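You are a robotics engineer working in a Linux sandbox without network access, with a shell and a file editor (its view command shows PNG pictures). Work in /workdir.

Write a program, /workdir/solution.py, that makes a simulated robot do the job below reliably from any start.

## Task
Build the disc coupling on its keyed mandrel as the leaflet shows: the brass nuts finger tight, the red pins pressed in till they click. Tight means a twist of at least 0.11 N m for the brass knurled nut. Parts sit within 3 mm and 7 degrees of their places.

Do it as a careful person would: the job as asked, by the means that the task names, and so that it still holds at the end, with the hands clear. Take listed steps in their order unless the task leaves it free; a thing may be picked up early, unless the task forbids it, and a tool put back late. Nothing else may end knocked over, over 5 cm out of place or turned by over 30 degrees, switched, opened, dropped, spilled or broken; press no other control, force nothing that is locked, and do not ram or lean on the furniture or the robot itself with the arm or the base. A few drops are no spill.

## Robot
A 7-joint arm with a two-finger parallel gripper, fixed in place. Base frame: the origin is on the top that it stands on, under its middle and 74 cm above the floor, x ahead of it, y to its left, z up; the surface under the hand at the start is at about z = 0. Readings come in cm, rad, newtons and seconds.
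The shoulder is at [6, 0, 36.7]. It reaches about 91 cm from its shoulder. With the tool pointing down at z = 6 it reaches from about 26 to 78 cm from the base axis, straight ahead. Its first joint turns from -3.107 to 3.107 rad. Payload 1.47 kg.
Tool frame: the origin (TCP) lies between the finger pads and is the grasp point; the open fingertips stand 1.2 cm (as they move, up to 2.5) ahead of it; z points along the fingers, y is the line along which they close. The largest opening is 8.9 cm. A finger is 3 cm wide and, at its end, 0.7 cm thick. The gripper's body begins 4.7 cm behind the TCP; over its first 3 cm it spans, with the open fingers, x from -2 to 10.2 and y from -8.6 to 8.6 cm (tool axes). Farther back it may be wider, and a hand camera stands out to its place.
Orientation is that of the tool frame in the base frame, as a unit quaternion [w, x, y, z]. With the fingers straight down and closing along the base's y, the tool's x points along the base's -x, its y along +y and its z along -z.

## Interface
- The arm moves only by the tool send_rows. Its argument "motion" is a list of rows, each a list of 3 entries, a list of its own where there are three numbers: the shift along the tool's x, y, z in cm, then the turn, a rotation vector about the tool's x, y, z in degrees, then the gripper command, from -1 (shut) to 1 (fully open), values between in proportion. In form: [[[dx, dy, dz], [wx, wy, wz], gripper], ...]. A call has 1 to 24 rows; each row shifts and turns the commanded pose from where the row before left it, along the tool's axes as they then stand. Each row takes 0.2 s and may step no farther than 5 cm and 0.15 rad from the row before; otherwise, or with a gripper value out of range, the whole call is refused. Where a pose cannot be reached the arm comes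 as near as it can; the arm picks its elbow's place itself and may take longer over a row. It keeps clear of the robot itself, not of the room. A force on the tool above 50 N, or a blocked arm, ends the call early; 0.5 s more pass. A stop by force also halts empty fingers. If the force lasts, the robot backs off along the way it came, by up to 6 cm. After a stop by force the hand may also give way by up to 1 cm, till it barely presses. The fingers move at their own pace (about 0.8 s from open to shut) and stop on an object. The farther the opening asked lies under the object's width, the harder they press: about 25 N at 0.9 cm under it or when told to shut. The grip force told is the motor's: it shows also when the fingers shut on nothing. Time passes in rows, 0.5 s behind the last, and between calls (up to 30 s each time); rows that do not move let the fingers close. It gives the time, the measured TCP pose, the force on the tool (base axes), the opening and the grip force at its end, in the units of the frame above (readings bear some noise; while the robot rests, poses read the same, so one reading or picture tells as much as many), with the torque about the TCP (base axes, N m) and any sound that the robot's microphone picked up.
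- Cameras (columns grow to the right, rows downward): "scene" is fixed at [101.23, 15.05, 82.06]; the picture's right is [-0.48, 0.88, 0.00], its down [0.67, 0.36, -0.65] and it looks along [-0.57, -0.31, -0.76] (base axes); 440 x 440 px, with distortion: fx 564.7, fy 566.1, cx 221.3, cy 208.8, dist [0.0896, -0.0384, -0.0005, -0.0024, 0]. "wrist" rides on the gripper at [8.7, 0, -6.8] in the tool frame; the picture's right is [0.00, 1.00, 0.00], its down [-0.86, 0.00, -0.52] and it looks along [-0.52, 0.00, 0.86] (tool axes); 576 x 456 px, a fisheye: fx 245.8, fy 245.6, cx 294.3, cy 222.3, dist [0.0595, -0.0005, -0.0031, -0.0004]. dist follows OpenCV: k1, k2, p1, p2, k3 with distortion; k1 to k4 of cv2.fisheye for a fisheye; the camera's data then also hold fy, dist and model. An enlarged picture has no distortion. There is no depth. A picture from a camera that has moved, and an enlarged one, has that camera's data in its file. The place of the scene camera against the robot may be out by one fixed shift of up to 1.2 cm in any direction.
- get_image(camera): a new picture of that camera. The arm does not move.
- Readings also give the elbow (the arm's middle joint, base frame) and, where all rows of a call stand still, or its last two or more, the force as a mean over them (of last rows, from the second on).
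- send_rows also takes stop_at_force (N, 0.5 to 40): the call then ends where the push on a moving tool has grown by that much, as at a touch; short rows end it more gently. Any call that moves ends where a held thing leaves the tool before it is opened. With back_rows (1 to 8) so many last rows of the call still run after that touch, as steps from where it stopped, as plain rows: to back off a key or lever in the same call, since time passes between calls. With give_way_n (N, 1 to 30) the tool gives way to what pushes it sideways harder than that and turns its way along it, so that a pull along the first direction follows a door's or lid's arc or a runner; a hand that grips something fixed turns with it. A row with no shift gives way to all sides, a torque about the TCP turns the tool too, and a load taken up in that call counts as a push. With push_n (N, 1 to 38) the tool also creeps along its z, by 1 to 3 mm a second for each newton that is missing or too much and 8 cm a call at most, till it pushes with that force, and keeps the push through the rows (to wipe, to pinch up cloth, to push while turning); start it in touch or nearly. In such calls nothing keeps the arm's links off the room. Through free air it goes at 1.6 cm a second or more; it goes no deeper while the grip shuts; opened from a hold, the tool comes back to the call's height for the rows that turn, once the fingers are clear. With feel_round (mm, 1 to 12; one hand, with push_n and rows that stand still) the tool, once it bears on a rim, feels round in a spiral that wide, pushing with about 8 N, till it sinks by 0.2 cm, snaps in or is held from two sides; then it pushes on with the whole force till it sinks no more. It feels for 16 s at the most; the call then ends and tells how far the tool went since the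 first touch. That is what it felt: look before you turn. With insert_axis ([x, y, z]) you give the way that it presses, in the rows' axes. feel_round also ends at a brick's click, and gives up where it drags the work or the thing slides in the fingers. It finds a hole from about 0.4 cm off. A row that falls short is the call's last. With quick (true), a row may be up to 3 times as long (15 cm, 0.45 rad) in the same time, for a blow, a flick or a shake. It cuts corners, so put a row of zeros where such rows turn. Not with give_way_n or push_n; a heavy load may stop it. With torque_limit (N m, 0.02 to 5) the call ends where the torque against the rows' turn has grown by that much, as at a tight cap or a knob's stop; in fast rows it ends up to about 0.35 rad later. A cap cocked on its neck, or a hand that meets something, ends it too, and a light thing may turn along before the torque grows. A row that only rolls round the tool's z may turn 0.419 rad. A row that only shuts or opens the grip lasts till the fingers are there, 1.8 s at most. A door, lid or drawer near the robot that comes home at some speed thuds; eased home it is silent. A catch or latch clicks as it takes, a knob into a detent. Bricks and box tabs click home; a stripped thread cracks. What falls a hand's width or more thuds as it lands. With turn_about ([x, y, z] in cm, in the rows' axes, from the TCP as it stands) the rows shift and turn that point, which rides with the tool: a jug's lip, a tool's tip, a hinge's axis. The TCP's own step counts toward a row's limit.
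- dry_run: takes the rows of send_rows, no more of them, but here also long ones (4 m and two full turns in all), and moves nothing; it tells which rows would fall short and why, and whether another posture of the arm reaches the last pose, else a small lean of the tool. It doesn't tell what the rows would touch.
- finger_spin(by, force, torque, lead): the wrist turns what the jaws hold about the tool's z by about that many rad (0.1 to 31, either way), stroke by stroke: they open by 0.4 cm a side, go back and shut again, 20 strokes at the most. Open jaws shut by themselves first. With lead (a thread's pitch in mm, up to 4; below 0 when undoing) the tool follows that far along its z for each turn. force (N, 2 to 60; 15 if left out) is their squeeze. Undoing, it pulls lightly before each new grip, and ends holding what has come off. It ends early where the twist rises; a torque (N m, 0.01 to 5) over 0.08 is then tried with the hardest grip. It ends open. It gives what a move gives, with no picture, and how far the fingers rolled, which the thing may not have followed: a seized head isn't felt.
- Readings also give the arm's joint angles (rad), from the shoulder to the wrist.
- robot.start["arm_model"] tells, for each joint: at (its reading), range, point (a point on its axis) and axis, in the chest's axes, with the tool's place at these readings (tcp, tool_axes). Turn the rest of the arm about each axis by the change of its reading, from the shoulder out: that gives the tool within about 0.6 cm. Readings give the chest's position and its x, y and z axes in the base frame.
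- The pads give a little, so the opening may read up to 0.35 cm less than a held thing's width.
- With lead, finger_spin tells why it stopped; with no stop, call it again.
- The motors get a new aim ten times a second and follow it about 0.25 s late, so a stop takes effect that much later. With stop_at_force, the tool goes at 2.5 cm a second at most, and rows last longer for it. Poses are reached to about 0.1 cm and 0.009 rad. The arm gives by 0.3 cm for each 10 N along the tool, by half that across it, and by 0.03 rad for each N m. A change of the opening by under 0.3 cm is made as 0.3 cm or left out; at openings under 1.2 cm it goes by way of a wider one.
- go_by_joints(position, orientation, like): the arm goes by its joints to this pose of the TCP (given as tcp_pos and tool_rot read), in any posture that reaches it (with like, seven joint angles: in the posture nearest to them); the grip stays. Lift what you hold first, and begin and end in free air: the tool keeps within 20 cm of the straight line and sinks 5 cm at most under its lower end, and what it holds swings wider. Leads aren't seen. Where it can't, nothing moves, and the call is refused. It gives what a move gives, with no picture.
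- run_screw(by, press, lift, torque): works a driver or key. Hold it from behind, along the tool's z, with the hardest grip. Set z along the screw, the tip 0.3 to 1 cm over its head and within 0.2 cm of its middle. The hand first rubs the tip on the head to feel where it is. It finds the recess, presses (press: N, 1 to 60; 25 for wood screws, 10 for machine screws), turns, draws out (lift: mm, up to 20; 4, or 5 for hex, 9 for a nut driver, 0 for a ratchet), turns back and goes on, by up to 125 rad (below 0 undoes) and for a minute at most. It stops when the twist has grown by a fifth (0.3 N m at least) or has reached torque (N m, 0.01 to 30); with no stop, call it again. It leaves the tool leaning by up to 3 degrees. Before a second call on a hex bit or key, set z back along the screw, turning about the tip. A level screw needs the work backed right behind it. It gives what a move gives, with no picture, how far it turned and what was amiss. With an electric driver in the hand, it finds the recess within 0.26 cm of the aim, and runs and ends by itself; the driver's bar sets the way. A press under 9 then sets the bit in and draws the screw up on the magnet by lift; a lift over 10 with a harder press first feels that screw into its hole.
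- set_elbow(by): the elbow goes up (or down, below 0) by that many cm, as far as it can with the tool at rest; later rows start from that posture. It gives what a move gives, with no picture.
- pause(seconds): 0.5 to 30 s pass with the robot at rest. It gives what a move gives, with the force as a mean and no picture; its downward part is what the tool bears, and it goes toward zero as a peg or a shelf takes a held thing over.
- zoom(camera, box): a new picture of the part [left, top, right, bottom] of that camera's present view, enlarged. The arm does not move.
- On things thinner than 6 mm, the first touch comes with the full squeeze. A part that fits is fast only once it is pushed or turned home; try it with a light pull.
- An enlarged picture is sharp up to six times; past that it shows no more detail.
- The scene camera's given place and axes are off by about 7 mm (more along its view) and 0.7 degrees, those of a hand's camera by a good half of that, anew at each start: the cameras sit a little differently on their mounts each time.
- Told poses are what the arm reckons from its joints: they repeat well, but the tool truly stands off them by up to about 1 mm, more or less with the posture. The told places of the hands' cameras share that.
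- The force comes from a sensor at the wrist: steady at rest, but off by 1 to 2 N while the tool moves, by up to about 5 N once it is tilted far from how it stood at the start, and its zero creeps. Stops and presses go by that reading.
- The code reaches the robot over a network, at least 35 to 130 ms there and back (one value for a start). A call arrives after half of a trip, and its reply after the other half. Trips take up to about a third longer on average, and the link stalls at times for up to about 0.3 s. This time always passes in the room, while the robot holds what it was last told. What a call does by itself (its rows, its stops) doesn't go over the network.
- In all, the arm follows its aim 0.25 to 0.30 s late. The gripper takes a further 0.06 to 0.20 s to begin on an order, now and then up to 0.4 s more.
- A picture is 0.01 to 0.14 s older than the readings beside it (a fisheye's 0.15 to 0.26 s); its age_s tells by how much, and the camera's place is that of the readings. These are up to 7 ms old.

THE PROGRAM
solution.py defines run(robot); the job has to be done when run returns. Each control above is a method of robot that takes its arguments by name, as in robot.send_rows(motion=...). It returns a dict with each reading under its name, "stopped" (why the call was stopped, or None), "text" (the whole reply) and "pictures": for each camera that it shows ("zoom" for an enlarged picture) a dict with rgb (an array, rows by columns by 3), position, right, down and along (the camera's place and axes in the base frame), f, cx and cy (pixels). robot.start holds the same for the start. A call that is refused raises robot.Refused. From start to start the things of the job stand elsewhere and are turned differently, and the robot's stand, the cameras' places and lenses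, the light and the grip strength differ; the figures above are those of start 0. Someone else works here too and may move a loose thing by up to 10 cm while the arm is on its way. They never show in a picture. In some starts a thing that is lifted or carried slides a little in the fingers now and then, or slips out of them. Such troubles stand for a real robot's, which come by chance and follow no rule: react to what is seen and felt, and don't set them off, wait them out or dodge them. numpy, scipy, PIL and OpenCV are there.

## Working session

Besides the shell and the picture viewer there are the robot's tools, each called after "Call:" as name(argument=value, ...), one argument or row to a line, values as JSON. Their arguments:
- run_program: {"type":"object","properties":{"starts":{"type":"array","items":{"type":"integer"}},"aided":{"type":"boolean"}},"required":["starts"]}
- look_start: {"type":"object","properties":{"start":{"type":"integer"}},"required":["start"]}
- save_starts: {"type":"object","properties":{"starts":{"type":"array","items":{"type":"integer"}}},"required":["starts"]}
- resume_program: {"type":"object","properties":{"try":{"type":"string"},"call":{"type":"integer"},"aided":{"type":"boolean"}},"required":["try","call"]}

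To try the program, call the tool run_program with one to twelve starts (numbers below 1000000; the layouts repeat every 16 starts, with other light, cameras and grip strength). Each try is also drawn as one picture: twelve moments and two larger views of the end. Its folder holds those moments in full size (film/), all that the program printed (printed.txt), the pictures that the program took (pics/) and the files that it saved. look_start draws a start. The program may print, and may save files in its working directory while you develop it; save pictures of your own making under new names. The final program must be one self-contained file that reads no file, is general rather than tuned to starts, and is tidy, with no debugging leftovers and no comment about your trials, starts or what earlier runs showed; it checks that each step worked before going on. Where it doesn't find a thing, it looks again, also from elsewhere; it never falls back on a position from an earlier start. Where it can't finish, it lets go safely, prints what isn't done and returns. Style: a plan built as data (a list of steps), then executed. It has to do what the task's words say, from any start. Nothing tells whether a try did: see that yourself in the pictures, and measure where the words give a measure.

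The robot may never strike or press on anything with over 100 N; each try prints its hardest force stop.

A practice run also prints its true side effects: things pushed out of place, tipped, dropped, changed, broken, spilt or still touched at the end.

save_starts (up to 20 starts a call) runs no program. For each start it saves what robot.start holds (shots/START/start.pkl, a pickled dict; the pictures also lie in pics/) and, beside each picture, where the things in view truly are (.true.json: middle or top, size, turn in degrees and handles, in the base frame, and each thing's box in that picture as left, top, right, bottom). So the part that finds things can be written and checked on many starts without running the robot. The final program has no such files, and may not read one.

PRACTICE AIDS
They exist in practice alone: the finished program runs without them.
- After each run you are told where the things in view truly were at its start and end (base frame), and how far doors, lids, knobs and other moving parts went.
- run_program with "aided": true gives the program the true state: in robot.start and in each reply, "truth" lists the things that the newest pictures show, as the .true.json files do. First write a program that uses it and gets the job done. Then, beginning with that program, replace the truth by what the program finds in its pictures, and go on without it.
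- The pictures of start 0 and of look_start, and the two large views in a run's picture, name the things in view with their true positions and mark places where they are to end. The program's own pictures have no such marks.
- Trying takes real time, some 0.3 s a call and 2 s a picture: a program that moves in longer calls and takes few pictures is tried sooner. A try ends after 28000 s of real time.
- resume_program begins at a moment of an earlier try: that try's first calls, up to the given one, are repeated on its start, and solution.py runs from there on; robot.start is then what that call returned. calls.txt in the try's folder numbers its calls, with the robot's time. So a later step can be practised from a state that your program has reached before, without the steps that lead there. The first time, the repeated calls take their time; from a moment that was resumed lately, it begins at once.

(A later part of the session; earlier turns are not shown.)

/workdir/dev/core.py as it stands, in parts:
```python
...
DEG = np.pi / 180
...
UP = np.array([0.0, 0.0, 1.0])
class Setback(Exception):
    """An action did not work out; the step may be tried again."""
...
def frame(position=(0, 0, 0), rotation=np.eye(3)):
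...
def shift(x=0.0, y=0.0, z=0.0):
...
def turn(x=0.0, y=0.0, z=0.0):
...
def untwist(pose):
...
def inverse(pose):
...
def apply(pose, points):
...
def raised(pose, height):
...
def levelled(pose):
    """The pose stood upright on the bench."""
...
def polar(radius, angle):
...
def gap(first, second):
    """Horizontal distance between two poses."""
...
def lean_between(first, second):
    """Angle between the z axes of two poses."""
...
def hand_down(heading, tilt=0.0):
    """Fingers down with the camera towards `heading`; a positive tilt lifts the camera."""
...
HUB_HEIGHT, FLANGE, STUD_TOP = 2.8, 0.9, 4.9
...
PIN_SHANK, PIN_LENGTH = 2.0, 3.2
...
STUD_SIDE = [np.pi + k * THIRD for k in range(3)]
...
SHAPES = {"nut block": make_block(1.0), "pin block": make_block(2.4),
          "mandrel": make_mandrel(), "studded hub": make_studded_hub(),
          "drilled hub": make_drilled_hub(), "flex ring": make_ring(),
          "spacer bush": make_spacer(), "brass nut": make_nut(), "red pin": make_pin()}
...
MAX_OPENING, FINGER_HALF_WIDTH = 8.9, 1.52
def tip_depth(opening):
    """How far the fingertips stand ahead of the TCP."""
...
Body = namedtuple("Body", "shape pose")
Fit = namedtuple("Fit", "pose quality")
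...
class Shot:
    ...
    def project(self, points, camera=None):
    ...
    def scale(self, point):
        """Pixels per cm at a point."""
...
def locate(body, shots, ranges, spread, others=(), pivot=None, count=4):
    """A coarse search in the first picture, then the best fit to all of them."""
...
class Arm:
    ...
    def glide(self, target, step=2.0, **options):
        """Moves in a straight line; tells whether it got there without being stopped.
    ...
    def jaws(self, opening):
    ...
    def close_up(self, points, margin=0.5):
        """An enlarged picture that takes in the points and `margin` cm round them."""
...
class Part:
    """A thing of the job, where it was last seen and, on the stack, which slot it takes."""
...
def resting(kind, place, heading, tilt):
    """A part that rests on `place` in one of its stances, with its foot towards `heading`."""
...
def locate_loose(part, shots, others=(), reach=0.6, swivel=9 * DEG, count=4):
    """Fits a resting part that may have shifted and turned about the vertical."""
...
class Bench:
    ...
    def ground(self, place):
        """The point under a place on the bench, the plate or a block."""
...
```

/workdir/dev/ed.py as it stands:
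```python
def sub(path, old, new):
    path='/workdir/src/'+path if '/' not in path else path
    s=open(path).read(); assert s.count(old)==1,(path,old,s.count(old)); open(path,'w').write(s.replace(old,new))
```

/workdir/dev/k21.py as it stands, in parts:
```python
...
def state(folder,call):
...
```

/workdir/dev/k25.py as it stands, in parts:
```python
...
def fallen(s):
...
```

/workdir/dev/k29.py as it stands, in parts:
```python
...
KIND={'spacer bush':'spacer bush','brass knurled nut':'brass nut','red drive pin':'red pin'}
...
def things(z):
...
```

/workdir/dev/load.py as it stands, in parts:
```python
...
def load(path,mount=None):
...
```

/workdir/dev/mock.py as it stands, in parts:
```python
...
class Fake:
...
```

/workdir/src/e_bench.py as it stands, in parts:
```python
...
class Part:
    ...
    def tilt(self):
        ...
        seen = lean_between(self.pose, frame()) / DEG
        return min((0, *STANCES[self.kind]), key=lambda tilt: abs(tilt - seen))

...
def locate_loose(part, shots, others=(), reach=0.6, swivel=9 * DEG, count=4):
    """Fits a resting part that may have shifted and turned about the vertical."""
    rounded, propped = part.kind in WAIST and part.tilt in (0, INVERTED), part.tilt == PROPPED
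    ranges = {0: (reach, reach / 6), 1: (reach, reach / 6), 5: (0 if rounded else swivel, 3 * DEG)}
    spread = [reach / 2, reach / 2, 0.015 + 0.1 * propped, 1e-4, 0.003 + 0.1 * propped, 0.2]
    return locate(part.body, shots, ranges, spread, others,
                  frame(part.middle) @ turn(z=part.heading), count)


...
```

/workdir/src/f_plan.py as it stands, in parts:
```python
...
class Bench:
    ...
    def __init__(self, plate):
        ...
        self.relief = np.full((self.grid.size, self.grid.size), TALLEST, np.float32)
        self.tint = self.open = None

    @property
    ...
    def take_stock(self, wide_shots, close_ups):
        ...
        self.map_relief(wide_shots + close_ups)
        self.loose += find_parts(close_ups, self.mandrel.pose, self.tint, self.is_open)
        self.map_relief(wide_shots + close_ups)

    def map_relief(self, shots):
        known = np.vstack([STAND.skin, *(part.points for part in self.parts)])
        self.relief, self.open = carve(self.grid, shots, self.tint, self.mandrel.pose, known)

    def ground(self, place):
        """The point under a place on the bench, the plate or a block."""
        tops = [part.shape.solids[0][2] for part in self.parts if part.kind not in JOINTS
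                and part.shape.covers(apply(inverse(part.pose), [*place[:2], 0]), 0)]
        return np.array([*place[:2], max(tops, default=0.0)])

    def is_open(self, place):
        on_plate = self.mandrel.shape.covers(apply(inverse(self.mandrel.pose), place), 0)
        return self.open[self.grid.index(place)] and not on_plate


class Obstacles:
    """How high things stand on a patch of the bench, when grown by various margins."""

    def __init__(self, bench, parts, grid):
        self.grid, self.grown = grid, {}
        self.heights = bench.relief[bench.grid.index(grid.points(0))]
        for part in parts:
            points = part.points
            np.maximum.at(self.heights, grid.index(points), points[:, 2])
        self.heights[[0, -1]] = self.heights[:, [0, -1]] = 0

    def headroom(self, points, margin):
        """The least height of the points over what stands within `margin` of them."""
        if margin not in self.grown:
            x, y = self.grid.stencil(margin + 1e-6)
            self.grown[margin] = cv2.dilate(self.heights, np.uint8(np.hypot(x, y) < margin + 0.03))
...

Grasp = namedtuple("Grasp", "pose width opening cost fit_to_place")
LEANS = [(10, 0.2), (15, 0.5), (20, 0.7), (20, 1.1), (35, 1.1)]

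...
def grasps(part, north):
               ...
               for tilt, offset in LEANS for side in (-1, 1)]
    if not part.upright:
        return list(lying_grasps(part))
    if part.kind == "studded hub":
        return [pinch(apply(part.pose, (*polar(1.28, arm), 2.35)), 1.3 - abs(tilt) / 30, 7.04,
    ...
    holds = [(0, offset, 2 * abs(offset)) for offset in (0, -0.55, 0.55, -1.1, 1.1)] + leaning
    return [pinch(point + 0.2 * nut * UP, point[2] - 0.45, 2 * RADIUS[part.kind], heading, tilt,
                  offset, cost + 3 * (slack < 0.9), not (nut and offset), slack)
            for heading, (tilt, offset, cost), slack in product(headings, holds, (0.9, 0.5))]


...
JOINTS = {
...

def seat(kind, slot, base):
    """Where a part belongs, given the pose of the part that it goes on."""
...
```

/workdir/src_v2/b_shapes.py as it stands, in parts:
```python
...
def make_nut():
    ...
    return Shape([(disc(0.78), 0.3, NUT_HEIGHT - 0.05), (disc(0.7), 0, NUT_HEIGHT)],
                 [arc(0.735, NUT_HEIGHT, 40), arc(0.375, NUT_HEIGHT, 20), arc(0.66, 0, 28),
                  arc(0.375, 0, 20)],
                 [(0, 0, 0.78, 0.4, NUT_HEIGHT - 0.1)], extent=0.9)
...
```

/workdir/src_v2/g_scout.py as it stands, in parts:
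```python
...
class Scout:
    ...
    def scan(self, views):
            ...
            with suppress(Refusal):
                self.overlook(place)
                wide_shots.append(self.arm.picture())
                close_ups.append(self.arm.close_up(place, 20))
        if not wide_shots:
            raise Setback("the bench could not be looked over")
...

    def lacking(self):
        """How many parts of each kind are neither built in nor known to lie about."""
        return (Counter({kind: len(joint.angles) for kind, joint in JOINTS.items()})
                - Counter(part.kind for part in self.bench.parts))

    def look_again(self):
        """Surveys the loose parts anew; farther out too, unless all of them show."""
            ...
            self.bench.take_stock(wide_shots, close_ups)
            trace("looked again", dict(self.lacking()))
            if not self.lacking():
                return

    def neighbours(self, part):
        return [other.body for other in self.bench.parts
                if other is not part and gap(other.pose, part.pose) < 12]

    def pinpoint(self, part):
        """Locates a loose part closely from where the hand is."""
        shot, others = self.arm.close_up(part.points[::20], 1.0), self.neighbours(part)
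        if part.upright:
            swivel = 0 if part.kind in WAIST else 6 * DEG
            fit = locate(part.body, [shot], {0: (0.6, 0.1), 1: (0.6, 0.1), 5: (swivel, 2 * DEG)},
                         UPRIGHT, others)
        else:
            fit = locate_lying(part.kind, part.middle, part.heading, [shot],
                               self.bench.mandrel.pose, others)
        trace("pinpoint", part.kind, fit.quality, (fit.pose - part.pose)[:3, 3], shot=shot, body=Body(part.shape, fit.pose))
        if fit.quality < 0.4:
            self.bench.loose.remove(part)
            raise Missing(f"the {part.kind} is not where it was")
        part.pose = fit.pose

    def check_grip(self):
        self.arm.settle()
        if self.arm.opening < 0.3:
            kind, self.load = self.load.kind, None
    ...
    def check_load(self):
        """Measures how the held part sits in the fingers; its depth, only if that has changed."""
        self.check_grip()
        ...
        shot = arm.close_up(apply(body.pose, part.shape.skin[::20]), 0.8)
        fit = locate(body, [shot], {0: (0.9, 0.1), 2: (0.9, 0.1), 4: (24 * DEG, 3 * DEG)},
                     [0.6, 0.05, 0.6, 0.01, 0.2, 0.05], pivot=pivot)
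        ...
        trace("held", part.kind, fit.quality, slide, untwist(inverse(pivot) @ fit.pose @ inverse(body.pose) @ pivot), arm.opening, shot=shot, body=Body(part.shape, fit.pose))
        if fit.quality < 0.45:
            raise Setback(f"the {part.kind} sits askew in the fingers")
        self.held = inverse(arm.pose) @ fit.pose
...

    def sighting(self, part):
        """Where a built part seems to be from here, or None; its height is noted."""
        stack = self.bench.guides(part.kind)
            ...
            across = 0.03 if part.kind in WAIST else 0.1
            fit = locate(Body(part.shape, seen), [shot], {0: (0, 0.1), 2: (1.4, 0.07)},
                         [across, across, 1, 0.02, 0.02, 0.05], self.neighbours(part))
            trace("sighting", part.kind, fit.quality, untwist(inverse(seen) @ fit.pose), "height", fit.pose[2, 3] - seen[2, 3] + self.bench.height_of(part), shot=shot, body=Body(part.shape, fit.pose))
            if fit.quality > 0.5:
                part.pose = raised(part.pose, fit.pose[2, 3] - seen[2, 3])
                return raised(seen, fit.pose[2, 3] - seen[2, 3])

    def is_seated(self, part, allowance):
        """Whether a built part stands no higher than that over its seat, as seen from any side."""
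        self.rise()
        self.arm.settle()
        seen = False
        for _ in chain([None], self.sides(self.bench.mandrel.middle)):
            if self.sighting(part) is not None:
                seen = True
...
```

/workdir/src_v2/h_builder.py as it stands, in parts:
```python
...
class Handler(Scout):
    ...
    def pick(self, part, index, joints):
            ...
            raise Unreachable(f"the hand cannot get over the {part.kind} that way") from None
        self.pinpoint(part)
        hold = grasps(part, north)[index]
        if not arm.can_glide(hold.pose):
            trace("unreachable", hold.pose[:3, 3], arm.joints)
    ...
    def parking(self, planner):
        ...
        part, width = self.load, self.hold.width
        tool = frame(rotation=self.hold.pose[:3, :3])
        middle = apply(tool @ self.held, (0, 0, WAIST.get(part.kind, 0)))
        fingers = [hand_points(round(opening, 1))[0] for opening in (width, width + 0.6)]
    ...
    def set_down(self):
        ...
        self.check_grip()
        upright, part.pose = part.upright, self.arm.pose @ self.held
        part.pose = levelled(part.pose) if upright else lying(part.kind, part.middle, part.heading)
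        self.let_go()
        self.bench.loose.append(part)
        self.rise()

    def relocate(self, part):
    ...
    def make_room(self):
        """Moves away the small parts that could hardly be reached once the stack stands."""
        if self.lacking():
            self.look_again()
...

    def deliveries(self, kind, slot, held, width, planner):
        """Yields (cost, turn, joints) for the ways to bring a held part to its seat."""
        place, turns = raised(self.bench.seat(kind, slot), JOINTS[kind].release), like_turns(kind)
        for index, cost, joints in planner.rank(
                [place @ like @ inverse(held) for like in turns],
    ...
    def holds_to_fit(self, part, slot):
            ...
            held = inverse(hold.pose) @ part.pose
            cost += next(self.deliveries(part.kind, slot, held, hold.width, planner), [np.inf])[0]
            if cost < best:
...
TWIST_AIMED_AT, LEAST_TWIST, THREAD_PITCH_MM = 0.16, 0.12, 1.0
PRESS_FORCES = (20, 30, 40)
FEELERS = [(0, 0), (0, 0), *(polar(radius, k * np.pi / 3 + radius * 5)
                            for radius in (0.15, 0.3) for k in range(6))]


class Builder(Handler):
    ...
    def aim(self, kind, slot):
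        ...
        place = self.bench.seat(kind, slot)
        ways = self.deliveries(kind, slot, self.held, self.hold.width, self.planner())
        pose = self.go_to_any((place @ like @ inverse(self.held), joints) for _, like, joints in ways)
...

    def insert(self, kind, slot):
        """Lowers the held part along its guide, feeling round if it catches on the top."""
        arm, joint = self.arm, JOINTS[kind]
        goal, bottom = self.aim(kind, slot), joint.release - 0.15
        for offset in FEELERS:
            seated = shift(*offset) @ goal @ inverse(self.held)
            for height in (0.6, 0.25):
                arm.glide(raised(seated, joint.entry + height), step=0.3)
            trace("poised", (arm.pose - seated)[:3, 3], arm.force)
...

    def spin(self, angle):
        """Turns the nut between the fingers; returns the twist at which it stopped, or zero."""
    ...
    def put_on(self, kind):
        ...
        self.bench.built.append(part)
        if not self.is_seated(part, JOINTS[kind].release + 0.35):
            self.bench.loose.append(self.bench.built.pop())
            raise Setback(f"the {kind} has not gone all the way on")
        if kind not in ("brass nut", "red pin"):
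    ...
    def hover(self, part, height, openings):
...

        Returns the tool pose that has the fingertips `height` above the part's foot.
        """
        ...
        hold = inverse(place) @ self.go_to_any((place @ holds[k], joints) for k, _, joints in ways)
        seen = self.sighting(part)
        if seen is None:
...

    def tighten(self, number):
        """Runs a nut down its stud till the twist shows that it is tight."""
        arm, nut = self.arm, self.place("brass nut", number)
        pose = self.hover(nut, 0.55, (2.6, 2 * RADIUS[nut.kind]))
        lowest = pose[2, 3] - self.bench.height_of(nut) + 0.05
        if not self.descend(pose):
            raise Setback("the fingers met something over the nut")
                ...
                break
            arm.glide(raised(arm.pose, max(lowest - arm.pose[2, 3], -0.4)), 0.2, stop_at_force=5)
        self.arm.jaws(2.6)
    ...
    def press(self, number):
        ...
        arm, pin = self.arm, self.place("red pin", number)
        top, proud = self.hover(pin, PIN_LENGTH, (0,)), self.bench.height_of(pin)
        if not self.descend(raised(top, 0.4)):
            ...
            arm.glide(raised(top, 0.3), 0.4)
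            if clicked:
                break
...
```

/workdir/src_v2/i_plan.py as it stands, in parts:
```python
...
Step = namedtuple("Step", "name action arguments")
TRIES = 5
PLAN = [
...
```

```bash
cd /workdir/dev; cat > k30.py <<'E'
from k29 import *
ims=[]
for job in (3,5):
    B,scan,near,T=fallen(job)
    for z in near[:-3]:
        c=np.array(z.rgb.shape[1::-1])/2
        th=[t for t in things(z) if t['name'] in KIND]
        if not th: continue
        t=min(th,key=lambda t:np.linalg.norm(z.project(np.array(t['centre']))-c)); kind=KIND[t['name']]
        if kind!='brass nut' or t['tilt']==90: continue
        p=B.bench.ground(np.array(t['centre']))
        for tilt in (0,180):
            f0=locate_loose(resting(kind,p,0,tilt),[z],(),.6,15*DEG,1); f=locate_loose(Part(kind,f0.pose),[z],(),.3,6*DEG,1)
            print(t['tilt'],tilt,round(f0.quality,2),round(f.quality,2),(Part(kind,f.pose).middle-t['centre']).round(2))
            im=overlay(z,[Body(SHAPES[kind],f.pose)]); u,v=z.project(np.array(t['centre'])).astype(int); ims.append(im[max(v-110,0):v+110,max(u-110,0):u+110])
save('a.png',ims,6,1.2)
E
python k30.py
```

```text
180 0 0.82 0.81 [ 0.04 -0.06 -0.  ]
180 180 0.72 0.67 [-0.01 -0.01  0.  ]
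180 0 0.85 0.85 [0.   0.08 0.  ]
180 180 0.8 0.85 [-0.02  0.01  0.  ]
0 0 0.99 0.99 [0.02 0.05 0.  ]
0 180 0.49 0.51 [0.01 0.06 0.  ]
0 0 1.0 1.0 [0.05 0.03 0.  ]
0 180 0.49 0.49 [ 0.04 -0.05  0.  ]
0 0 1.0 1.0 [-0.06  0.02  0.  ]
0 180 0.51 0.51 [-0.12  0.02  0.  ]
0 0 0.94 0.94 [-0.01  0.    0.  ]
0 180 0.48 0.48 [ 0.   -0.07  0.  ]
180 0 0.88 0.9 [ 0.09 -0.08  0.  ]
180 180 0.8 0.8 [ 0.03 -0.03  0.  ]
180 0 0.87 0.83 [0.05 0.06 0.  ]
180 180 0.76 0.83 [ 0.04 -0.02  0.  ]
```

View /workdir/pics/a.png

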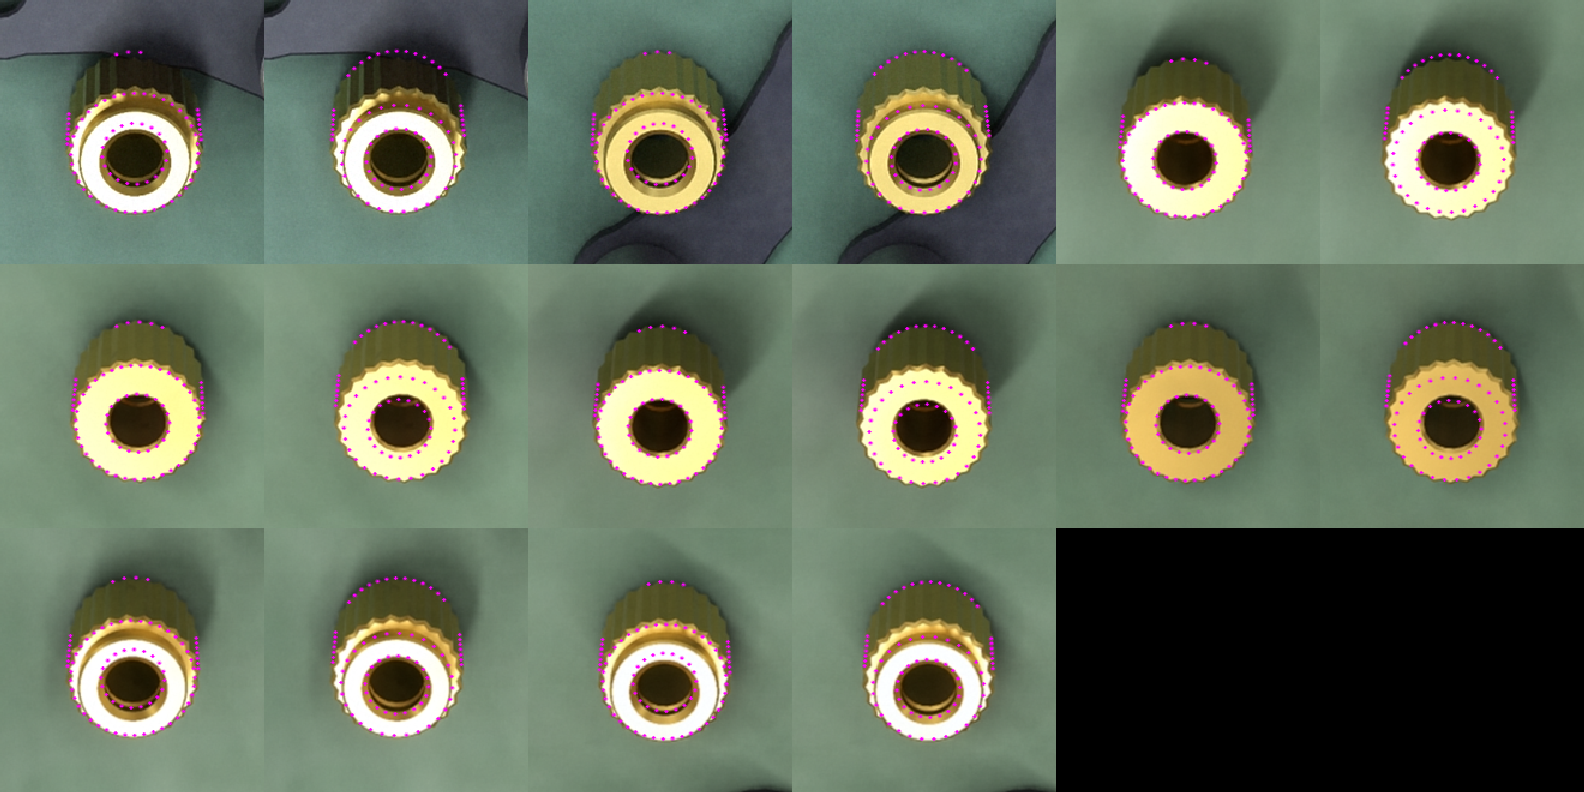

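```bash
cd /workdir/dev; python - <<'E'
from ed import sub
sub('b_shapes.py','''arc(0.375, NUT_HEIGHT, 20), arc(0.66, 0, 28),
                  arc(0.375, 0, 20)],''','''arc(0.375, NUT_HEIGHT, 20), arc(0.655, 0, 28),
                  arc(0.41, 0, 24)],''')
E
python k30.py | awk '{printf "%s %s %s %s | ", $1,$2,$3,$4} END{print ""}'; OMP_NUM_THREADS=1 timeout 570 python k29.py | tr -s ' ' '\n' | grep -A1 brass | grep -v -E "^(--|red|space|[0-9])" | tr '\n' ' '
```

```text
180 0 0.84 0.82 | 180 180 0.89 0.89 | 180 0 0.83 0.83 | 180 180 0.86 0.91 | 0 0 0.99 0.99 | 0 180 0.48 0.48 | 0 0 1.0 1.0 | 0 180 0.44 0.49 | 0 0 1.0 1.0 | 0 180 0.48 0.48 | 0 0 0.95 0.92 | 0 180 0.46 0.44 | 180 0 0.89 0.88 | 180 180 0.84 0.86 | 180 0 0.85 0.84 | 180 180 0.8 0.8 | 
brass90:.00/.00/.00 WRONG brass90:.61/.80/.65 brass90:.52/.82/.49 brass90:.00/.00/.00 WRONG brass0:.00/.46/.49 brass0:.99/.38/.46 brass90:.46/.73/.39 brass90:.50/.76/.45 brass90:.47/.79/.50 brass90:.52/.82/.42 brass90:.48/.84/.52 brass90:.35/.81/.40 brass90:.59/.82/.48 brass90:.46/.89/.49 brass180:.82/.57/.89 brass180:.83/.45/.91 brass0:.99/.47/.48 brass0:.00/.47/.49 brass0:.00/.46/.48 brass0:.92/.42/.44 brass180:.88/.49/.86 WRONG brass180:.84/.43/.80 WRONG brass0:.66/.55/.42 brass0:.95/.53/.49 brass0:.63/.52/.45 brass0:.00/.55/.47 brass0:.74/.57/.45 brass0:.71/.59/.41 brass0:.86/.51/.45 
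```

```bash
cd /workdir/dev; python - <<'E'
from ed import sub
sub('e_bench.py','''    """Fits a resting part that may have shifted and turned about the vertical."""
''','''    """Fits a resting part that may have shifted and turned about the vertical.

    An inverted nut gets a bonus, since it matches the upright outline nearly as well.
    """
''')
sub('e_bench.py','''    return locate(part.body, shots, ranges, spread, others,
                  frame(part.middle) @ turn(z=part.heading), count)
''','''    pose, quality = locate(part.body, shots, ranges, spread, others,
                           frame(part.middle) @ turn(z=part.heading), count)
    return Fit(pose, quality + 0.13 * (part.kind == "brass nut" and part.tilt == INVERTED))
''')
sub('e_bench.py','''        return min((0, *STANCES[self.kind]), key''','''        return min((0, *STANCES.get(self.kind, ())), key''')
sub('f_plan.py','''        self.tint = self.open = None
''','''        self.tint = self.open = self.first_sight = None
        self.mirages = []
''')
sub('f_plan.py','''        self.loose += find_parts(close_ups, self.mandrel.pose, self.tint, self.is_open)
        self.map_relief(wide_shots + close_ups)
''','''        self.loose += find_parts(close_ups, self.mandrel.pose, self.tint, self.is_open)
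        for kind in self.lacking().elements() if self.first_sight else ():
            self.find_fallen(kind, close_ups)
        self.first_sight = self.first_sight or close_ups
        self.map_relief(wide_shots + close_ups)

    def lacking(self):
        """How many parts of each kind are neither built in nor known to lie about."""
        return (Counter({kind: len(joint.angles) for kind, joint in JOINTS.items()})
                - Counter(part.kind for part in self.parts))

    def find_fallen(self, kind, shots):
        """Looks for a part, in any stance, wherever something new has turned up."""
        known, rated = [part for part in self.parts if part.kind in JOINTS], []
        spots = (self.ground(spot) for spot in
                 newcomers(shots, self.first_sight, self.mandrel.pose, 1 if kind in WAIST else 3)
                 if self.open[self.grid.index(spot)] and not any(p.covers(spot) for p in known))
        for rank, spot in enumerate(islice(spots, 8)):
            if views := facing(shots, spot + UP)[:3]:
                pose, quality = identify(kind, spot, views, self.bodies_near(frame(spot)))
                doubts = rank + 8 * sum(gap(pose, mirage) < 1.5 for mirage in self.mirages)
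                if quality > 0.45:
                    keyed = "hub" in kind and not Part(kind, pose).tilt
                    rated.append((quality - 0.03 * doubts,
                                  turn_to_keyway(pose, views) if keyed else pose))
        if rated:
            trace("fallen", kind, [round(r[0], 2) for r in rated])
            self.loose.append(Part(kind, max(rated, key=lambda pair: pair[0])[1]))

    def bodies_near(self, pose, without=None):
        return [part.body for part in self.parts
                if part is not without and gap(part.pose, pose) < 12]
''')
sub('g_scout.py','''    def lacking(self):
        """How many parts of each kind are neither built in nor known to lie about."""
        return (Counter({kind: len(joint.angles) for kind, joint in JOINTS.items()})
                - Counter(part.kind for part in self.bench.parts))

''','')
sub('g_scout.py','''            trace("looked again", dict(self.lacking()))
            if not self.lacking():
                return

    def neighbours(self, part):
        return [other.body for other in self.bench.parts
                if other is not part and gap(other.pose, part.pose) < 12]
''','''            trace("looked again", dict(self.bench.lacking()), [(p.kind[:5], p.tilt, p.middle.round(1).tolist()) for p in self.bench.loose if p.kind in JOINTS])
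            if not self.bench.lacking():
                return
''')
sub('g_scout.py','''                self.overlook(place)
                wide_shots.append''','''                self.overlook(place)
                if self.arm.opening < MAX_OPENING - 0.5:
                    self.arm.jaws(MAX_OPENING)
                wide_shots.append''')
s=open('/workdir/src/g_scout.py').read()
a=s.index('    def pinpoint('); b=s.index('    def check_grip')
s=s[:a]+'''    def pinpoint(self, part):
        """Locates a loose part closely from where the hand is; it may rest another way up."""
        shot = self.arm.close_up(part.points[::20], 1.0)
        others = self.bench.bodies_near(part.pose, part)
        fit = locate_loose(part, [shot], others)
        if part.slot is not None:
            fit = locate(part.body, [shot], {0: (0.4, 0.1), 1: (0.4, 0.1), 2: (0.4, 0.1)},
                         [0.15, 0.15, 0.15, 0.05, 0.05, 0.1], others)
        elif part.kind == "brass nut" or part.kind in WAIST and fit.quality < 0.7:
            other = identify(part.kind, self.bench.ground(part.middle), [shot], others)
            fit = other if other.quality > fit.quality + 0.05 else fit
        trace("pinpoint", part.kind, fit.quality, (fit.pose - part.pose)[:3, 3], part.tilt, Part(part.kind, fit.pose).tilt, shot=shot, body=Body(part.shape, fit.pose))
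        if fit.quality < 0.45:
            self.bench.loose.remove(part)
            self.bench.mirages.append(part.pose)
            raise Missing(f"the {part.kind} is not where it was")
        part.pose = fit.pose

'''+s[b:]
a=s.index('        fit = locate(body, [shot], {0: (0.9'); b=s.index('        if fit.quality < 0.45:\n            raise Setback(f"the {part.kind} sits')
s=s[:a]+'''        slight = [0.3, 0.05, 0.06, 0.01, 0.01, 0.05]
        fit = locate(body, [shot], {0: (0.1, 0.1)}, slight, pivot=pivot)
        slid = locate(body, [shot], {0: (0.9, 0.1), 2: (0.9, 0.1), 4: (24 * DEG, 3 * DEG)},
                      [0.6, 0.05, 0.6, 0.01, 0.2, 0.05], pivot=pivot)
        trace("held", part.kind, fit.quality, untwist(inverse(pivot) @ fit.pose @ inverse(body.pose) @ pivot), slid.quality, untwist(inverse(pivot) @ slid.pose @ inverse(body.pose) @ pivot), arm.opening, shot=shot, body=Body(part.shape, fit.pose))
        fit = slid if slid.quality > fit.quality + 0.07 else fit
'''+s[b:]
s=s.replace('''"""Measures how the held part sits in the fingers; its depth, only if that has changed."""''','''"""Measures how the held part sits in the fingers, and whether it has slid."""''')
s=s.replace('''    def sighting(self, part):
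        """Where a built part seems to be from here, or None; its height is noted."""''','''    def sighting(self, part, lean):
        """Whether a built part, leaning by up to `lean`, shows from here; its height is noted."""''')
a=s.index('            fit = locate(Body(part.shape, seen)'); b=s.index('    def is_seated')
s=s[:a]+'''            fit = locate(Body(part.shape, seen), [shot],
                         {0: (0, 0.1), 2: (1.4, 0.07), 3: (lean, 4 * DEG), 4: (lean, 4 * DEG)},
                         [across, across, 1, 0.02 + lean / 2, 0.02 + lean / 2, 0.05],
                         self.bench.bodies_near(part.pose, part))
            trace("sighting", part.kind, fit.quality, untwist(inverse(seen) @ fit.pose), "height", fit.pose[2, 3] - seen[2, 3] + self.bench.height_of(part), shot=shot, body=Body(part.shape, fit.pose))
            if fit.quality > 0.5:
                part.pose = raised(part.pose, fit.pose[2, 3] - seen[2, 3])
                return True
        return False

'''+s[b:]
s=s.replace('def is_seated(self, part, allowance):','def is_seated(self, part, allowance, lean=0.0):').replace('if self.sighting(part) is not None:','if self.sighting(part, lean):')
open('/workdir/src/g_scout.py','w').write(s)

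sub('f_plan.py','''Grasp = namedtuple("Grasp", "pose width opening cost fit_to_place")
''','''# To turn a part over, the hand tilts by `tip` before it sets the part down.
Grasp = namedtuple("Grasp", "pose width opening cost fit_to_place tip", defaults=[0.0])
''')
sub('f_plan.py','''    if not part.upright:
        return list(lying_grasps(part))
''','''    if part.tilt in (LYING, PROPPED):
        return list(lying_grasps(part))
    if part.tilt == TOPPLED:
        return list(righting_grasps(part))
''')
sub('f_plan.py','''    return [pinch(point + 0.2 * nut * UP, point[2] - 0.45, 2 * RADIUS[part.kind], heading, tilt,
                  offset, cost + 3 * (slack < 0.9), not (nut and offset), slack)
            for heading, (tilt, offset, cost), slack in product(headings, holds, (0.9, 0.5))]
''','''    found = [pinch(point + 0.2 * nut * UP, point[2] - 0.45, 2 * RADIUS[part.kind], heading, tilt,
                   offset, cost + 3 * (slack < 0.9), not (part.tilt or nut and offset), slack)
             for heading, (tilt, offset, cost), slack in product(headings, holds, (0.9, 0.5))]
    if part.tilt == INVERTED:
        found += [pinch(part.middle, part.middle[2] - 0.35, 2 * RADIUS[part.kind], heading, 0,
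                        -1.1, -4, False)._replace(tip=55 * DEG) for heading in headings]
    return found


def righting_grasps(hub):
    """Grasps of a toppled hub by the flanks of its raised arm."""
    end = max(apply(hub.pose, [(*polar(4.7, arm), HUB_HEIGHT - FLANGE / 2) for arm in STUD_SIDE]),
              key=lambda point: point[2])
    for side, tilt in product((1, -1), (31, 24, 38)):
        hand = hand_down(hub.heading + (side < 0) * np.pi, side * tilt * DEG)
        yield Grasp(frame(end) @ hand @ shift(z=1.5 - tip_depth(2.25)), 2.25, 3.5,
                    abs(tilt - 31) / 10, False, -side * TOPPLED * DEG)
''')
sub('f_plan.py','''def seat(kind, slot, base):''','''def release_height(part):
    """Slanting fingers cannot take a spacer all the way down, so it slides the rest."""
    return JOINTS[part.kind].release + 0.9 * (part.kind == "spacer bush" and part.tilt == LYING)


def seat(kind, slot, base):''')

sub('h_builder.py','''        self.pinpoint(part)
        hold = grasps(part, north)[index]
''','''        expected = part.pose
        self.pinpoint(part)
        if lean_between(expected, part.pose) > 15 * DEG:
            raise Unreachable(f"the {part.kind} rests otherwise than it seemed")
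        hold = grasps(part, north)[index]
''')
sub('h_builder.py','''        tool = frame(rotation=self.hold.pose[:3, :3])
''','''        tool = frame(rotation=self.hold.pose[:3, :3]) @ turn(y=self.hold.tip)
''')
sub('h_builder.py','''        if not part.upright:
            again''','''        if part.tilt in (LYING, PROPPED):
            again''')
sub('h_builder.py','''        upright, part.pose = part.upright, self.arm.pose @ self.held
        part.pose = levelled(part.pose) if upright else lying(part.kind, part.middle, part.heading)
        self.let_go()
        self.bench.loose.append(part)
        self.rise()
''','''        tilt, part.pose = LYING if part.tilt == PROPPED else part.tilt, self.arm.pose @ self.held
        if tilt and not self.hold.tip:
            part.pose = resting(part.kind, self.bench.ground(part.middle), part.heading, tilt).pose
        elif not tilt:
            part.pose = raised(levelled(part.pose), self.bench.ground(part.middle)[2])
        self.let_go()
        self.bench.loose.append(part)
        self.rise()
        if self.hold.tip:
            raise Missing(f"the {part.kind} has been turned over and has to be found anew")
''')
sub('h_builder.py','''        if self.lacking():''','''        if self.bench.lacking():''')
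sub('h_builder.py','''    def deliveries(self, kind, slot, held, width, planner):
        """Yields (cost, turn, joints) for the ways to bring a held part to its seat."""
        place, turns = raised(self.bench.seat(kind, slot), JOINTS[kind].release), like_turns(kind)
''','''    def deliveries(self, part, slot, held, width, planner):
        """Yields (cost, turn, joints) for the ways to bring a held part to its seat."""
        place = raised(self.bench.seat(part.kind, slot), release_height(part))
        turns = like_turns(part.kind)
''')
sub('h_builder.py','''next(self.deliveries(part.kind, slot, held''','''next(self.deliveries(part, slot, held''')
sub('h_builder.py','''self.deliveries(kind, slot, self.held''','''self.deliveries(self.load, slot, self.held''')
sub('h_builder.py','''        arm, joint = self.arm, JOINTS[kind]
        goal, bottom = self.aim(kind, slot), joint.release - 0.15
''','''        arm, entry, release = self.arm, JOINTS[kind].entry, release_height(self.load)
        goal, bottom = self.aim(kind, slot), release - (0.35 if kind == "red pin" else 0.15)
''')
s=open('/workdir/src/h_builder.py').read()
a=s.index('    def insert'); b=s.index('    def spin')
s=s[:a]+s[a:b].replace('joint.entry','entry').replace('joint.release','release')+s[b:]
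s=s.replace('''            arm.glide(raised(seated, max(entry - 1.1, bottom)), 0.12, stop_at_force=9)''','''            arm.glide(raised(seated, max(entry - 1.3, bottom)), 0.12, stop_at_force=9)''').replace('and entry - 1.1 > bottom','and entry - 1.3 > bottom')
a=s.index('        if not self.is_seated(part, JOINTS[kind].release + 0.35)'); b=s.index('            self.bench.loose.append(self.bench.built.pop())\n            raise Setback(f"the {kind} has not')
s=s[:a]+'''        allowed = PIN_WEDGED if kind == "red pin" else (JOINTS[kind].release + 0.35,)
        if not self.is_seated(part, *allowed):
'''+s[b:]
s=s.replace('''PRESS_FORCES = (20, 30, 40)
''','''PRESS_FORCES = (20, 30, 40)
# How high a pin that has wedged in its hole may stand, and how far lean, to be pressed in.
PIN_WEDGED = (1.9, 8 * DEG)
''')
a=s.index('        seen = self.sighting(part)'); b=s.index('    def tighten')
s=s[:a]+'''        guides = self.bench.guides(part.kind)
        base = self.fit_stack(guides, [self.sight(guides)])
        return self.bench.seat(part.kind, part.slot, base) @ hold

'''+s[b:]
s=s.replace("Returns the tool pose that has the fingertips `height` above the part's foot.","Returns the tool pose that has the fingertips `height` above the part's seat.")
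s=s.replace('''        pose = self.hover(nut, 0.55, (2.6, 2 * RADIUS[nut.kind]))
        lowest = pose[2, 3] - self.bench.height_of(nut) + 0.05
        if not self.descend(pose):''','''        home = self.hover(nut, 0.55, (2.6, 2 * RADIUS[nut.kind]))
        if not self.descend(raised(home, self.bench.height_of(nut))):''')
s=s.replace('''            arm.glide(raised(arm.pose, max(lowest - arm.pose[2, 3], -0.4)), 0.2, stop_at_force=5)''','''            follow = max((home - arm.pose)[2, 3] + 0.05, -0.4)
            arm.glide(raised(arm.pose, follow), 0.2, stop_at_force=5)''')
a=s.index('        top, proud = self.hover'); b=s.index('            if clicked:')
s=s[:a]+'''        home = self.hover(pin, PIN_LENGTH, (0,))
        if not self.descend(raised(home, 2.1)):
            raise Setback("the fingers met something over the pin")
        for force in PRESS_FORCES:
            arm.glide(raised(home, -1.35), 0.15, stop_at_force=force)
            clicked = bool(arm.reply.get("heard"))
            trace("press", force, (arm.pose - home)[:3, 3], arm.force, arm.reply.get("heard"), bool(arm.reply["stopped"]))
            arm.glide(raised(home, 2.1), 0.4)
'''+s[b:]
open('/workdir/src/h_builder.py','w').write(s)
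sub('i_plan.py','TRIES = 5','TRIES = 9')
E
grep -n "upright\|lying(\|neighbours" ../src/*.py | grep -v '"""'; python -c "import load"
```

```text
../src/e_bench.py:251:    An inverted nut gets a bonus, since it matches the upright outline nearly as well.
../src/e_bench.py:334:def rate_upright(kind, shots, plate, tint, is_open):
../src/e_bench.py:359:        rated = [pair for kind in kinds for pair in rate_upright(kind, shots, plate, tint, vacant)]
```

```bash
cd /workdir/dev; python - <<'E'
from ed import sub
sub('g_scout.py','''        if part.slot is not None:
            fit = locate(part.body, [shot], {0: (0.4, 0.1), 1: (0.4, 0.1), 2: (0.4, 0.1)},
                         [0.15, 0.15, 0.15, 0.05, 0.05, 0.1], others)
        elif part.kind == "brass nut" or part.kind in WAIST and fit.quality < 0.7:
            other = identify(part.kind, self.bench.ground(part.middle), [shot], others)
            fit = other if other.quality > fit.quality + 0.05 else fit
''','''        if part.kind == "brass nut" or part.kind in WAIST and fit.quality < 0.7:
            if part.slot is None:
                other = identify(part.kind, self.bench.ground(part.middle), [shot], others)
            else:
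                other = locate(part.body, [shot], dict.fromkeys(range(3), (0.4, 0.1)),
                               [0.15, 0.15, 0.15, 0.05, 0.05, 0.1], others)
            fit = other if other.quality > fit.quality + 0.05 else fit
''')
sub('g_scout.py','''        if fit.quality < 0.45:
            self.bench.loose.remove''','''        if fit.quality < 0.4:
            self.bench.loose.remove''')
E
cat ../runs/01[345]*/trace.txt | awk '$2=="pinpoint"||$2=="held"||$2=="sighting"||$2=="stack"{k=$2" "$3; q=($3=="mandrel")?$4:$5; a[k]=a[k]" "q} END{for(k in a) print k, a[k]}' | python -c "
import sys,numpy as np
for l in sorted(sys.stdin):
    w=l.split(); v=np.sort(np.array(w[2:],float)); print(w[0],w[1],len(v),v[:5],np.median(v))"
cat > k31.py <<'E'
# sighting of wedged pins, and of empty holes
from k29 import *
def test(folder,st,calls,slot):
    B,log=state(folder,st); _,sh,_,_=load('/workdir/runs/'+folder,B.arm.mount)
    base=[p for p in B.bench.built]
    for c in calls:
        z=[s for s in sh if s.index==c][0]; B.sight=lambda parts: z
        o=[]
        for sl in range(3):
            B.bench.built=[p for p in base if not(p.kind=='red pin' and p.slot==sl)]
            pin=Part('red pin',raised(B.bench.seat('red pin',sl),1.1),sl); B.bench.built.append(pin)
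            res=[]; core.trace=lambda *a,**k: res.append(a) if a[0]=='sighting' else None
            B.sighting(pin,8*DEG)
            tt=[t for t in things(z) if t['name']=='red drive pin' and np.hypot(*(np.array(t['centre'])-pin.middle)[:2])<1]
            o.append((f"q{res[0][2]:.2f} h{res[0][5]:.2f} l{np.hypot(*res[0][3][3:5])/DEG:.0f}" if res else 'nostack')+(f" (T h{tt[0]['centre'][2]-1.6-B.bench.seat('red pin',sl)[2,3]:.2f} l{tt[0]['tilt']})" if tt else ' (none)'))
        print(folder,c,' | '.join(o))
test('015_start14',483,[514,519,523,528],1)
test('015_start6',455,[508,512,516,521,551,555,557,560,564,566,569],1)
test('015_start0',389,[442,447,454,512],1)
E
python k31.py
```

```text
held brass 24 [0.91 0.94 0.94 0.94 0.95] 0.98
held drilled 12 [0.8  0.8  0.82 0.83 0.84] 0.865
held flex 12 [0.74 0.77 0.77 0.78 0.81] 0.82
held red 26 [0.73 0.75 0.79 0.81 0.82] 0.92
held spacer 25 [0.8  0.81 0.82 0.86 0.86] 0.91
held studded 12 [0.55 0.6  0.64 0.66 0.72] 0.75
pinpoint brass 13 [0.7  0.72 0.74 0.76 0.89] 0.95
pinpoint drilled 4 [0.82 0.82 0.83 0.86] 0.825
pinpoint flex 4 [0.72 0.85 0.88 0.91] 0.865
pinpoint red 39 [0.15 0.19 0.2  0.23 0.51] 0.82
pinpoint spacer 16 [0.65 0.66 0.67 0.68 0.69] 0.735
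pinpoint studded 5 [0.73 0.77 0.79 0.84 0.88] 0.79
sighting brass 36 [0.69 0.71 0.71 0.71 0.73] 0.9
sighting drilled 4 [0.81 0.84 0.85 0.91] 0.845
sighting flex 4 [0.82 0.84 0.87 0.87] 0.855
sighting red 45 [0.17 0.21 0.21 0.23 0.26] 0.78
sighting spacer 12 [0.76 0.8  0.82 0.84 0.85] 0.89
sighting studded 4 [0.82 0.84 0.86 0.9 ] 0.85
stack drilled 69 [0.58 0.6  0.63 0.63 0.64] 0.78
stack mandrel 12 [0.66 0.69 0.72 0.78 0.85] 0.86
stack studded 120 [0.52 0.53 0.56 0.58 0.59] 0.71
015_start14 514 q0.95 h0.03 l0 (T h0.00 l0) | q0.34 h1.23 l6 (none) | q0.96 h1.49 l8 (T h1.50 l8)
015_start14 519 q0.83 h0.05 l1 (T h0.00 l0) | q0.52 h-0.70 l3 (none) | q0.86 h1.47 l8 (T h1.50 l8)
015_start14 523 q0.82 h-0.01 l0 (T h0.00 l0) | q0.21 h-0.20 l6 (none) | q0.92 h1.67 l6 (T h1.50 l8)
015_start14 528 q0.85 h0.05 l0 (T h0.00 l0) | q0.31 h-0.55 l7 (none) | q0.91 h1.47 l8 (T h1.50 l8)
015_start6 508 q0.83 h0.01 l0 (T h0.00 l0) | q0.15 h0.09 l8 (none) | q0.93 h1.50 l0 (T h1.50 l0)
015_start6 512 q0.79 h0.01 l1 (T h0.00 l0) | q0.36 h-0.69 l9 (none) | q0.79 h1.50 l0 (T h1.50 l0)
015_start6 516 q0.87 h0.06 l0 (T h0.00 l0) | q0.11 h0.78 l5 (none) | q0.80 h1.47 l0 (T h1.50 l0)
015_start6 521 q0.90 h-0.04 l0 (T h0.00 l0) | q0.31 h-0.53 l4 (none) | q0.90 h1.51 l0 (T h1.50 l0)
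015_start6 551 q0.00 h1.10 l0 (T h0.00 l0) | q0.93 h1.47 l4 (T h1.50 l4) | q0.00 h1.10 l0 (none)
015_start6 555 q0.78 h0.02 l0 (T h0.00 l0) | q0.79 h1.59 l4 (T h1.50 l4) | q0.14 h0.47 l3 (none)
015_start6 557 q0.79 h0.01 l0 (T h0.00 l0) | q0.78 h1.60 l4 (T h1.50 l4) | q0.10 h0.48 l3 (none)
015_start6 560 q0.84 h0.01 l1 (T h0.00 l0) | q0.93 h1.45 l4 (T h1.50 l4) | q0.23 h-0.65 l5 (none)
015_start6 564 q0.80 h0.09 l0 (T h0.00 l0) | q0.84 h1.56 l4 (T h1.50 l4) | q0.11 h-0.25 l6 (none)
015_start6 566 q0.81 h0.08 l0 (T h0.00 l0) | q0.85 h1.55 l4 (T h1.50 l4) | q0.12 h0.45 l6 (none)
015_start6 569 q0.80 h-0.00 l1 (T h0.00 l0) | q0.93 h1.46 l4 (T h1.50 l4) | q0.27 h-0.62 l6 (none)
015_start0 442 q0.92 h1.10 l0 (T h1.10 l1) | q0.27 h1.35 l7 (none) | q0.30 h2.04 l3 (none)
015_start0 447 q0.89 h1.10 l1 (T h1.10 l1) | q0.12 h-0.43 l6 (none) | q0.25 h-0.54 l5 (none)
015_start0 454 q0.88 h0.01 l0 (T h0.00 l0) | q0.12 h0.57 l0 (none) | q0.23 h-0.36 l6 (none)
015_start0 512 q0.94 h0.02 l1 (T h0.00 l0) | q0.09 h0.21 l1 (none) | q0.92 h1.06 l2 (T h1.00 l1)
```

```bash
cd /workdir/dev; cat > k32.py <<'E'
from k29 import *
def test(folder,st,calls,sl,h=1.5):
    B,log=state(folder,st); _,sh,_,_=load('/workdir/runs/'+folder,B.arm.mount)
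    B.bench.built=[p for p in B.bench.built if not(p.kind=='red pin' and p.slot==sl)]
    g=B.bench.guides('red pin'); zs=[]
    for c in calls:
        z=[s for s in sh if s.index==c][0]
        base=B.fit_stack(g,[z]); z.told=g[0].pose@inverse(base)@z.told; zs.append(z)
    seat=B.bench.seat('red pin',sl)
    f=locate(Body(SHAPES['red pin'],raised(seat,h)),zs,{0:(0,.1),2:(.2,.07),3:(8*DEG,4*DEG),4:(8*DEG,4*DEG)},[.3,.3,.3,.2,.2,.01],[p.body for p in B.bench.parts])
    L=inverse(seat)@f.pose; print(folder,calls,round(f.quality,2),'tip',L[:3,3].round(3),'at .5',apply(L,(0,0,.5)).round(3),'axis deg',(L[:2,2]/DEG).round(1))
    out=[]
    for z in zs:
        u,v=z.project(apply(f.pose,(0,0,1.2))).astype(int); r=int(z.scale(f.pose[:3,3])*2.2); out.append(cv2.resize(np.pad(z.rgb,((200,200),(200,200),(0,0)))[v+200-r:v+200+r,u+200-r:u+200+r],(300,300),interpolation=cv2.INTER_CUBIC))
    return out
ims=test('015_start14',483,[514,519,523,528],2)+test('015_start6',455,[508,512,516,521],2)+test('015_start6',455,[551,555,560,569],1)
test('015_start0',389,[442,447],0,1.1)
save('a.png',ims,4)
E
python k32.py; python lg.py 015_start6 502-505 546-548 438-439; python lg.py 015_start14 509-511 467
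```

```text
015_start14 [514, 519, 523, 528] 0.75 tip [-0.005  0.084  1.492] at .5 [-0.004  0.005  1.985] axis deg [ 0.1 -9.1]
015_start6 [508, 512, 516, 521] 0.81 tip [-0.027 -0.019  1.5  ] at .5 [-0.026 -0.016  2.   ] axis deg [0.  0.4]
015_start6 [551, 555, 560, 569] 0.87 tip [-0.028  0.005  1.515] at .5 [-0.056  0.029  2.013] axis deg [-3.1  2.8]
015_start0 [442, 447] 0.92 tip [-0.015 -0.006  1.107] at .5 [-0.015 -0.014  1.607] axis deg [ 0.  -0.9]
502 send_rows {'motion': 2} 1252.4 [20.69, 54.04, 11.51] [0.1, -0.3, -0.4] [0.05, -0.05, 0.02] 1.36  
503 send_rows {'motion': 2} 1253.3 [20.66, 53.98, 11.16] [0.2, -0.3, -0.2] [0.06, -0.01, 0.02] 1.36  
504 send_rows {'motion': 11, 'stop_at_force': 9} 1256.1 [20.61, 54.03, 10.21] [-0.4, -2.8, 5.3] [-0.05, -0.06, -0.04] 1.36  
505 send_rows {'motion': 1} 1257.7 [20.6, 54.02, 10.21] [0.26, -0.34, 0.11] [0.05, 0.01, 0.01] 1.96  
546 send_rows {'motion': 2} 1312.1 [27.38, 59.31, 12.2] [0.0, -0.5, -0.1] [0.08, -0.04, -0.01] 1.4  
547 send_rows {'motion': 12, 'stop_at_force': 9} 1315.1 [27.39, 59.35, 11.1] [-0.5, -2.0, 4.5] [-0.04, -0.01, 0.0] 1.4  
548 send_rows {'motion': 1} 1316.5 [27.38, 59.33, 11.09] [0.08, -0.51, 0.19] [0.06, -0.01, 0.0] 1.96  
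438 send_rows {'motion': 2} 1155.1 [30.82, 51.7, 11.22] [0.4, -0.4, 0.0] [0.04, 0.01, -0.02] 1.4  
439 send_rows {'motion': 11, 'stop_at_force': 9} 1157.8 [30.83, 51.74, 10.03] [-0.3, -1.3, 2.7] [0.01, 0.08, 0.01] 1.4  
509 send_rows {'motion': 2} 1148.4 [42.29, -32.65, 10.64] [-0.8, 0.8, 1.5] [-0.22, -0.19, -0.05] 1.35  
510 send_rows {'motion': 11, 'stop_at_force': 9} 1151.1 [42.35, -32.75, 9.67] [-1.1, -0.9, 6.3] [-0.16, -0.16, -0.04] 1.35  
511 send_rows {'motion': 1} 1152.5 [42.35, -32.75, 9.66] [-1.11, 0.53, 1.81] [-0.18, -0.22, -0.09] 1.95  
467 send_rows {'motion': 11, 'stop_at_force': 9} 1096.6 [45.59, -23.71, 9.79] [-1.0, -0.3, -1.7] [0.06, -0.22, -0.01] 1.35 stopped in row 11: the force on the tool changed by as much as was asked; the commanded pose now lies on the row's line, as far along as the tool got 
```

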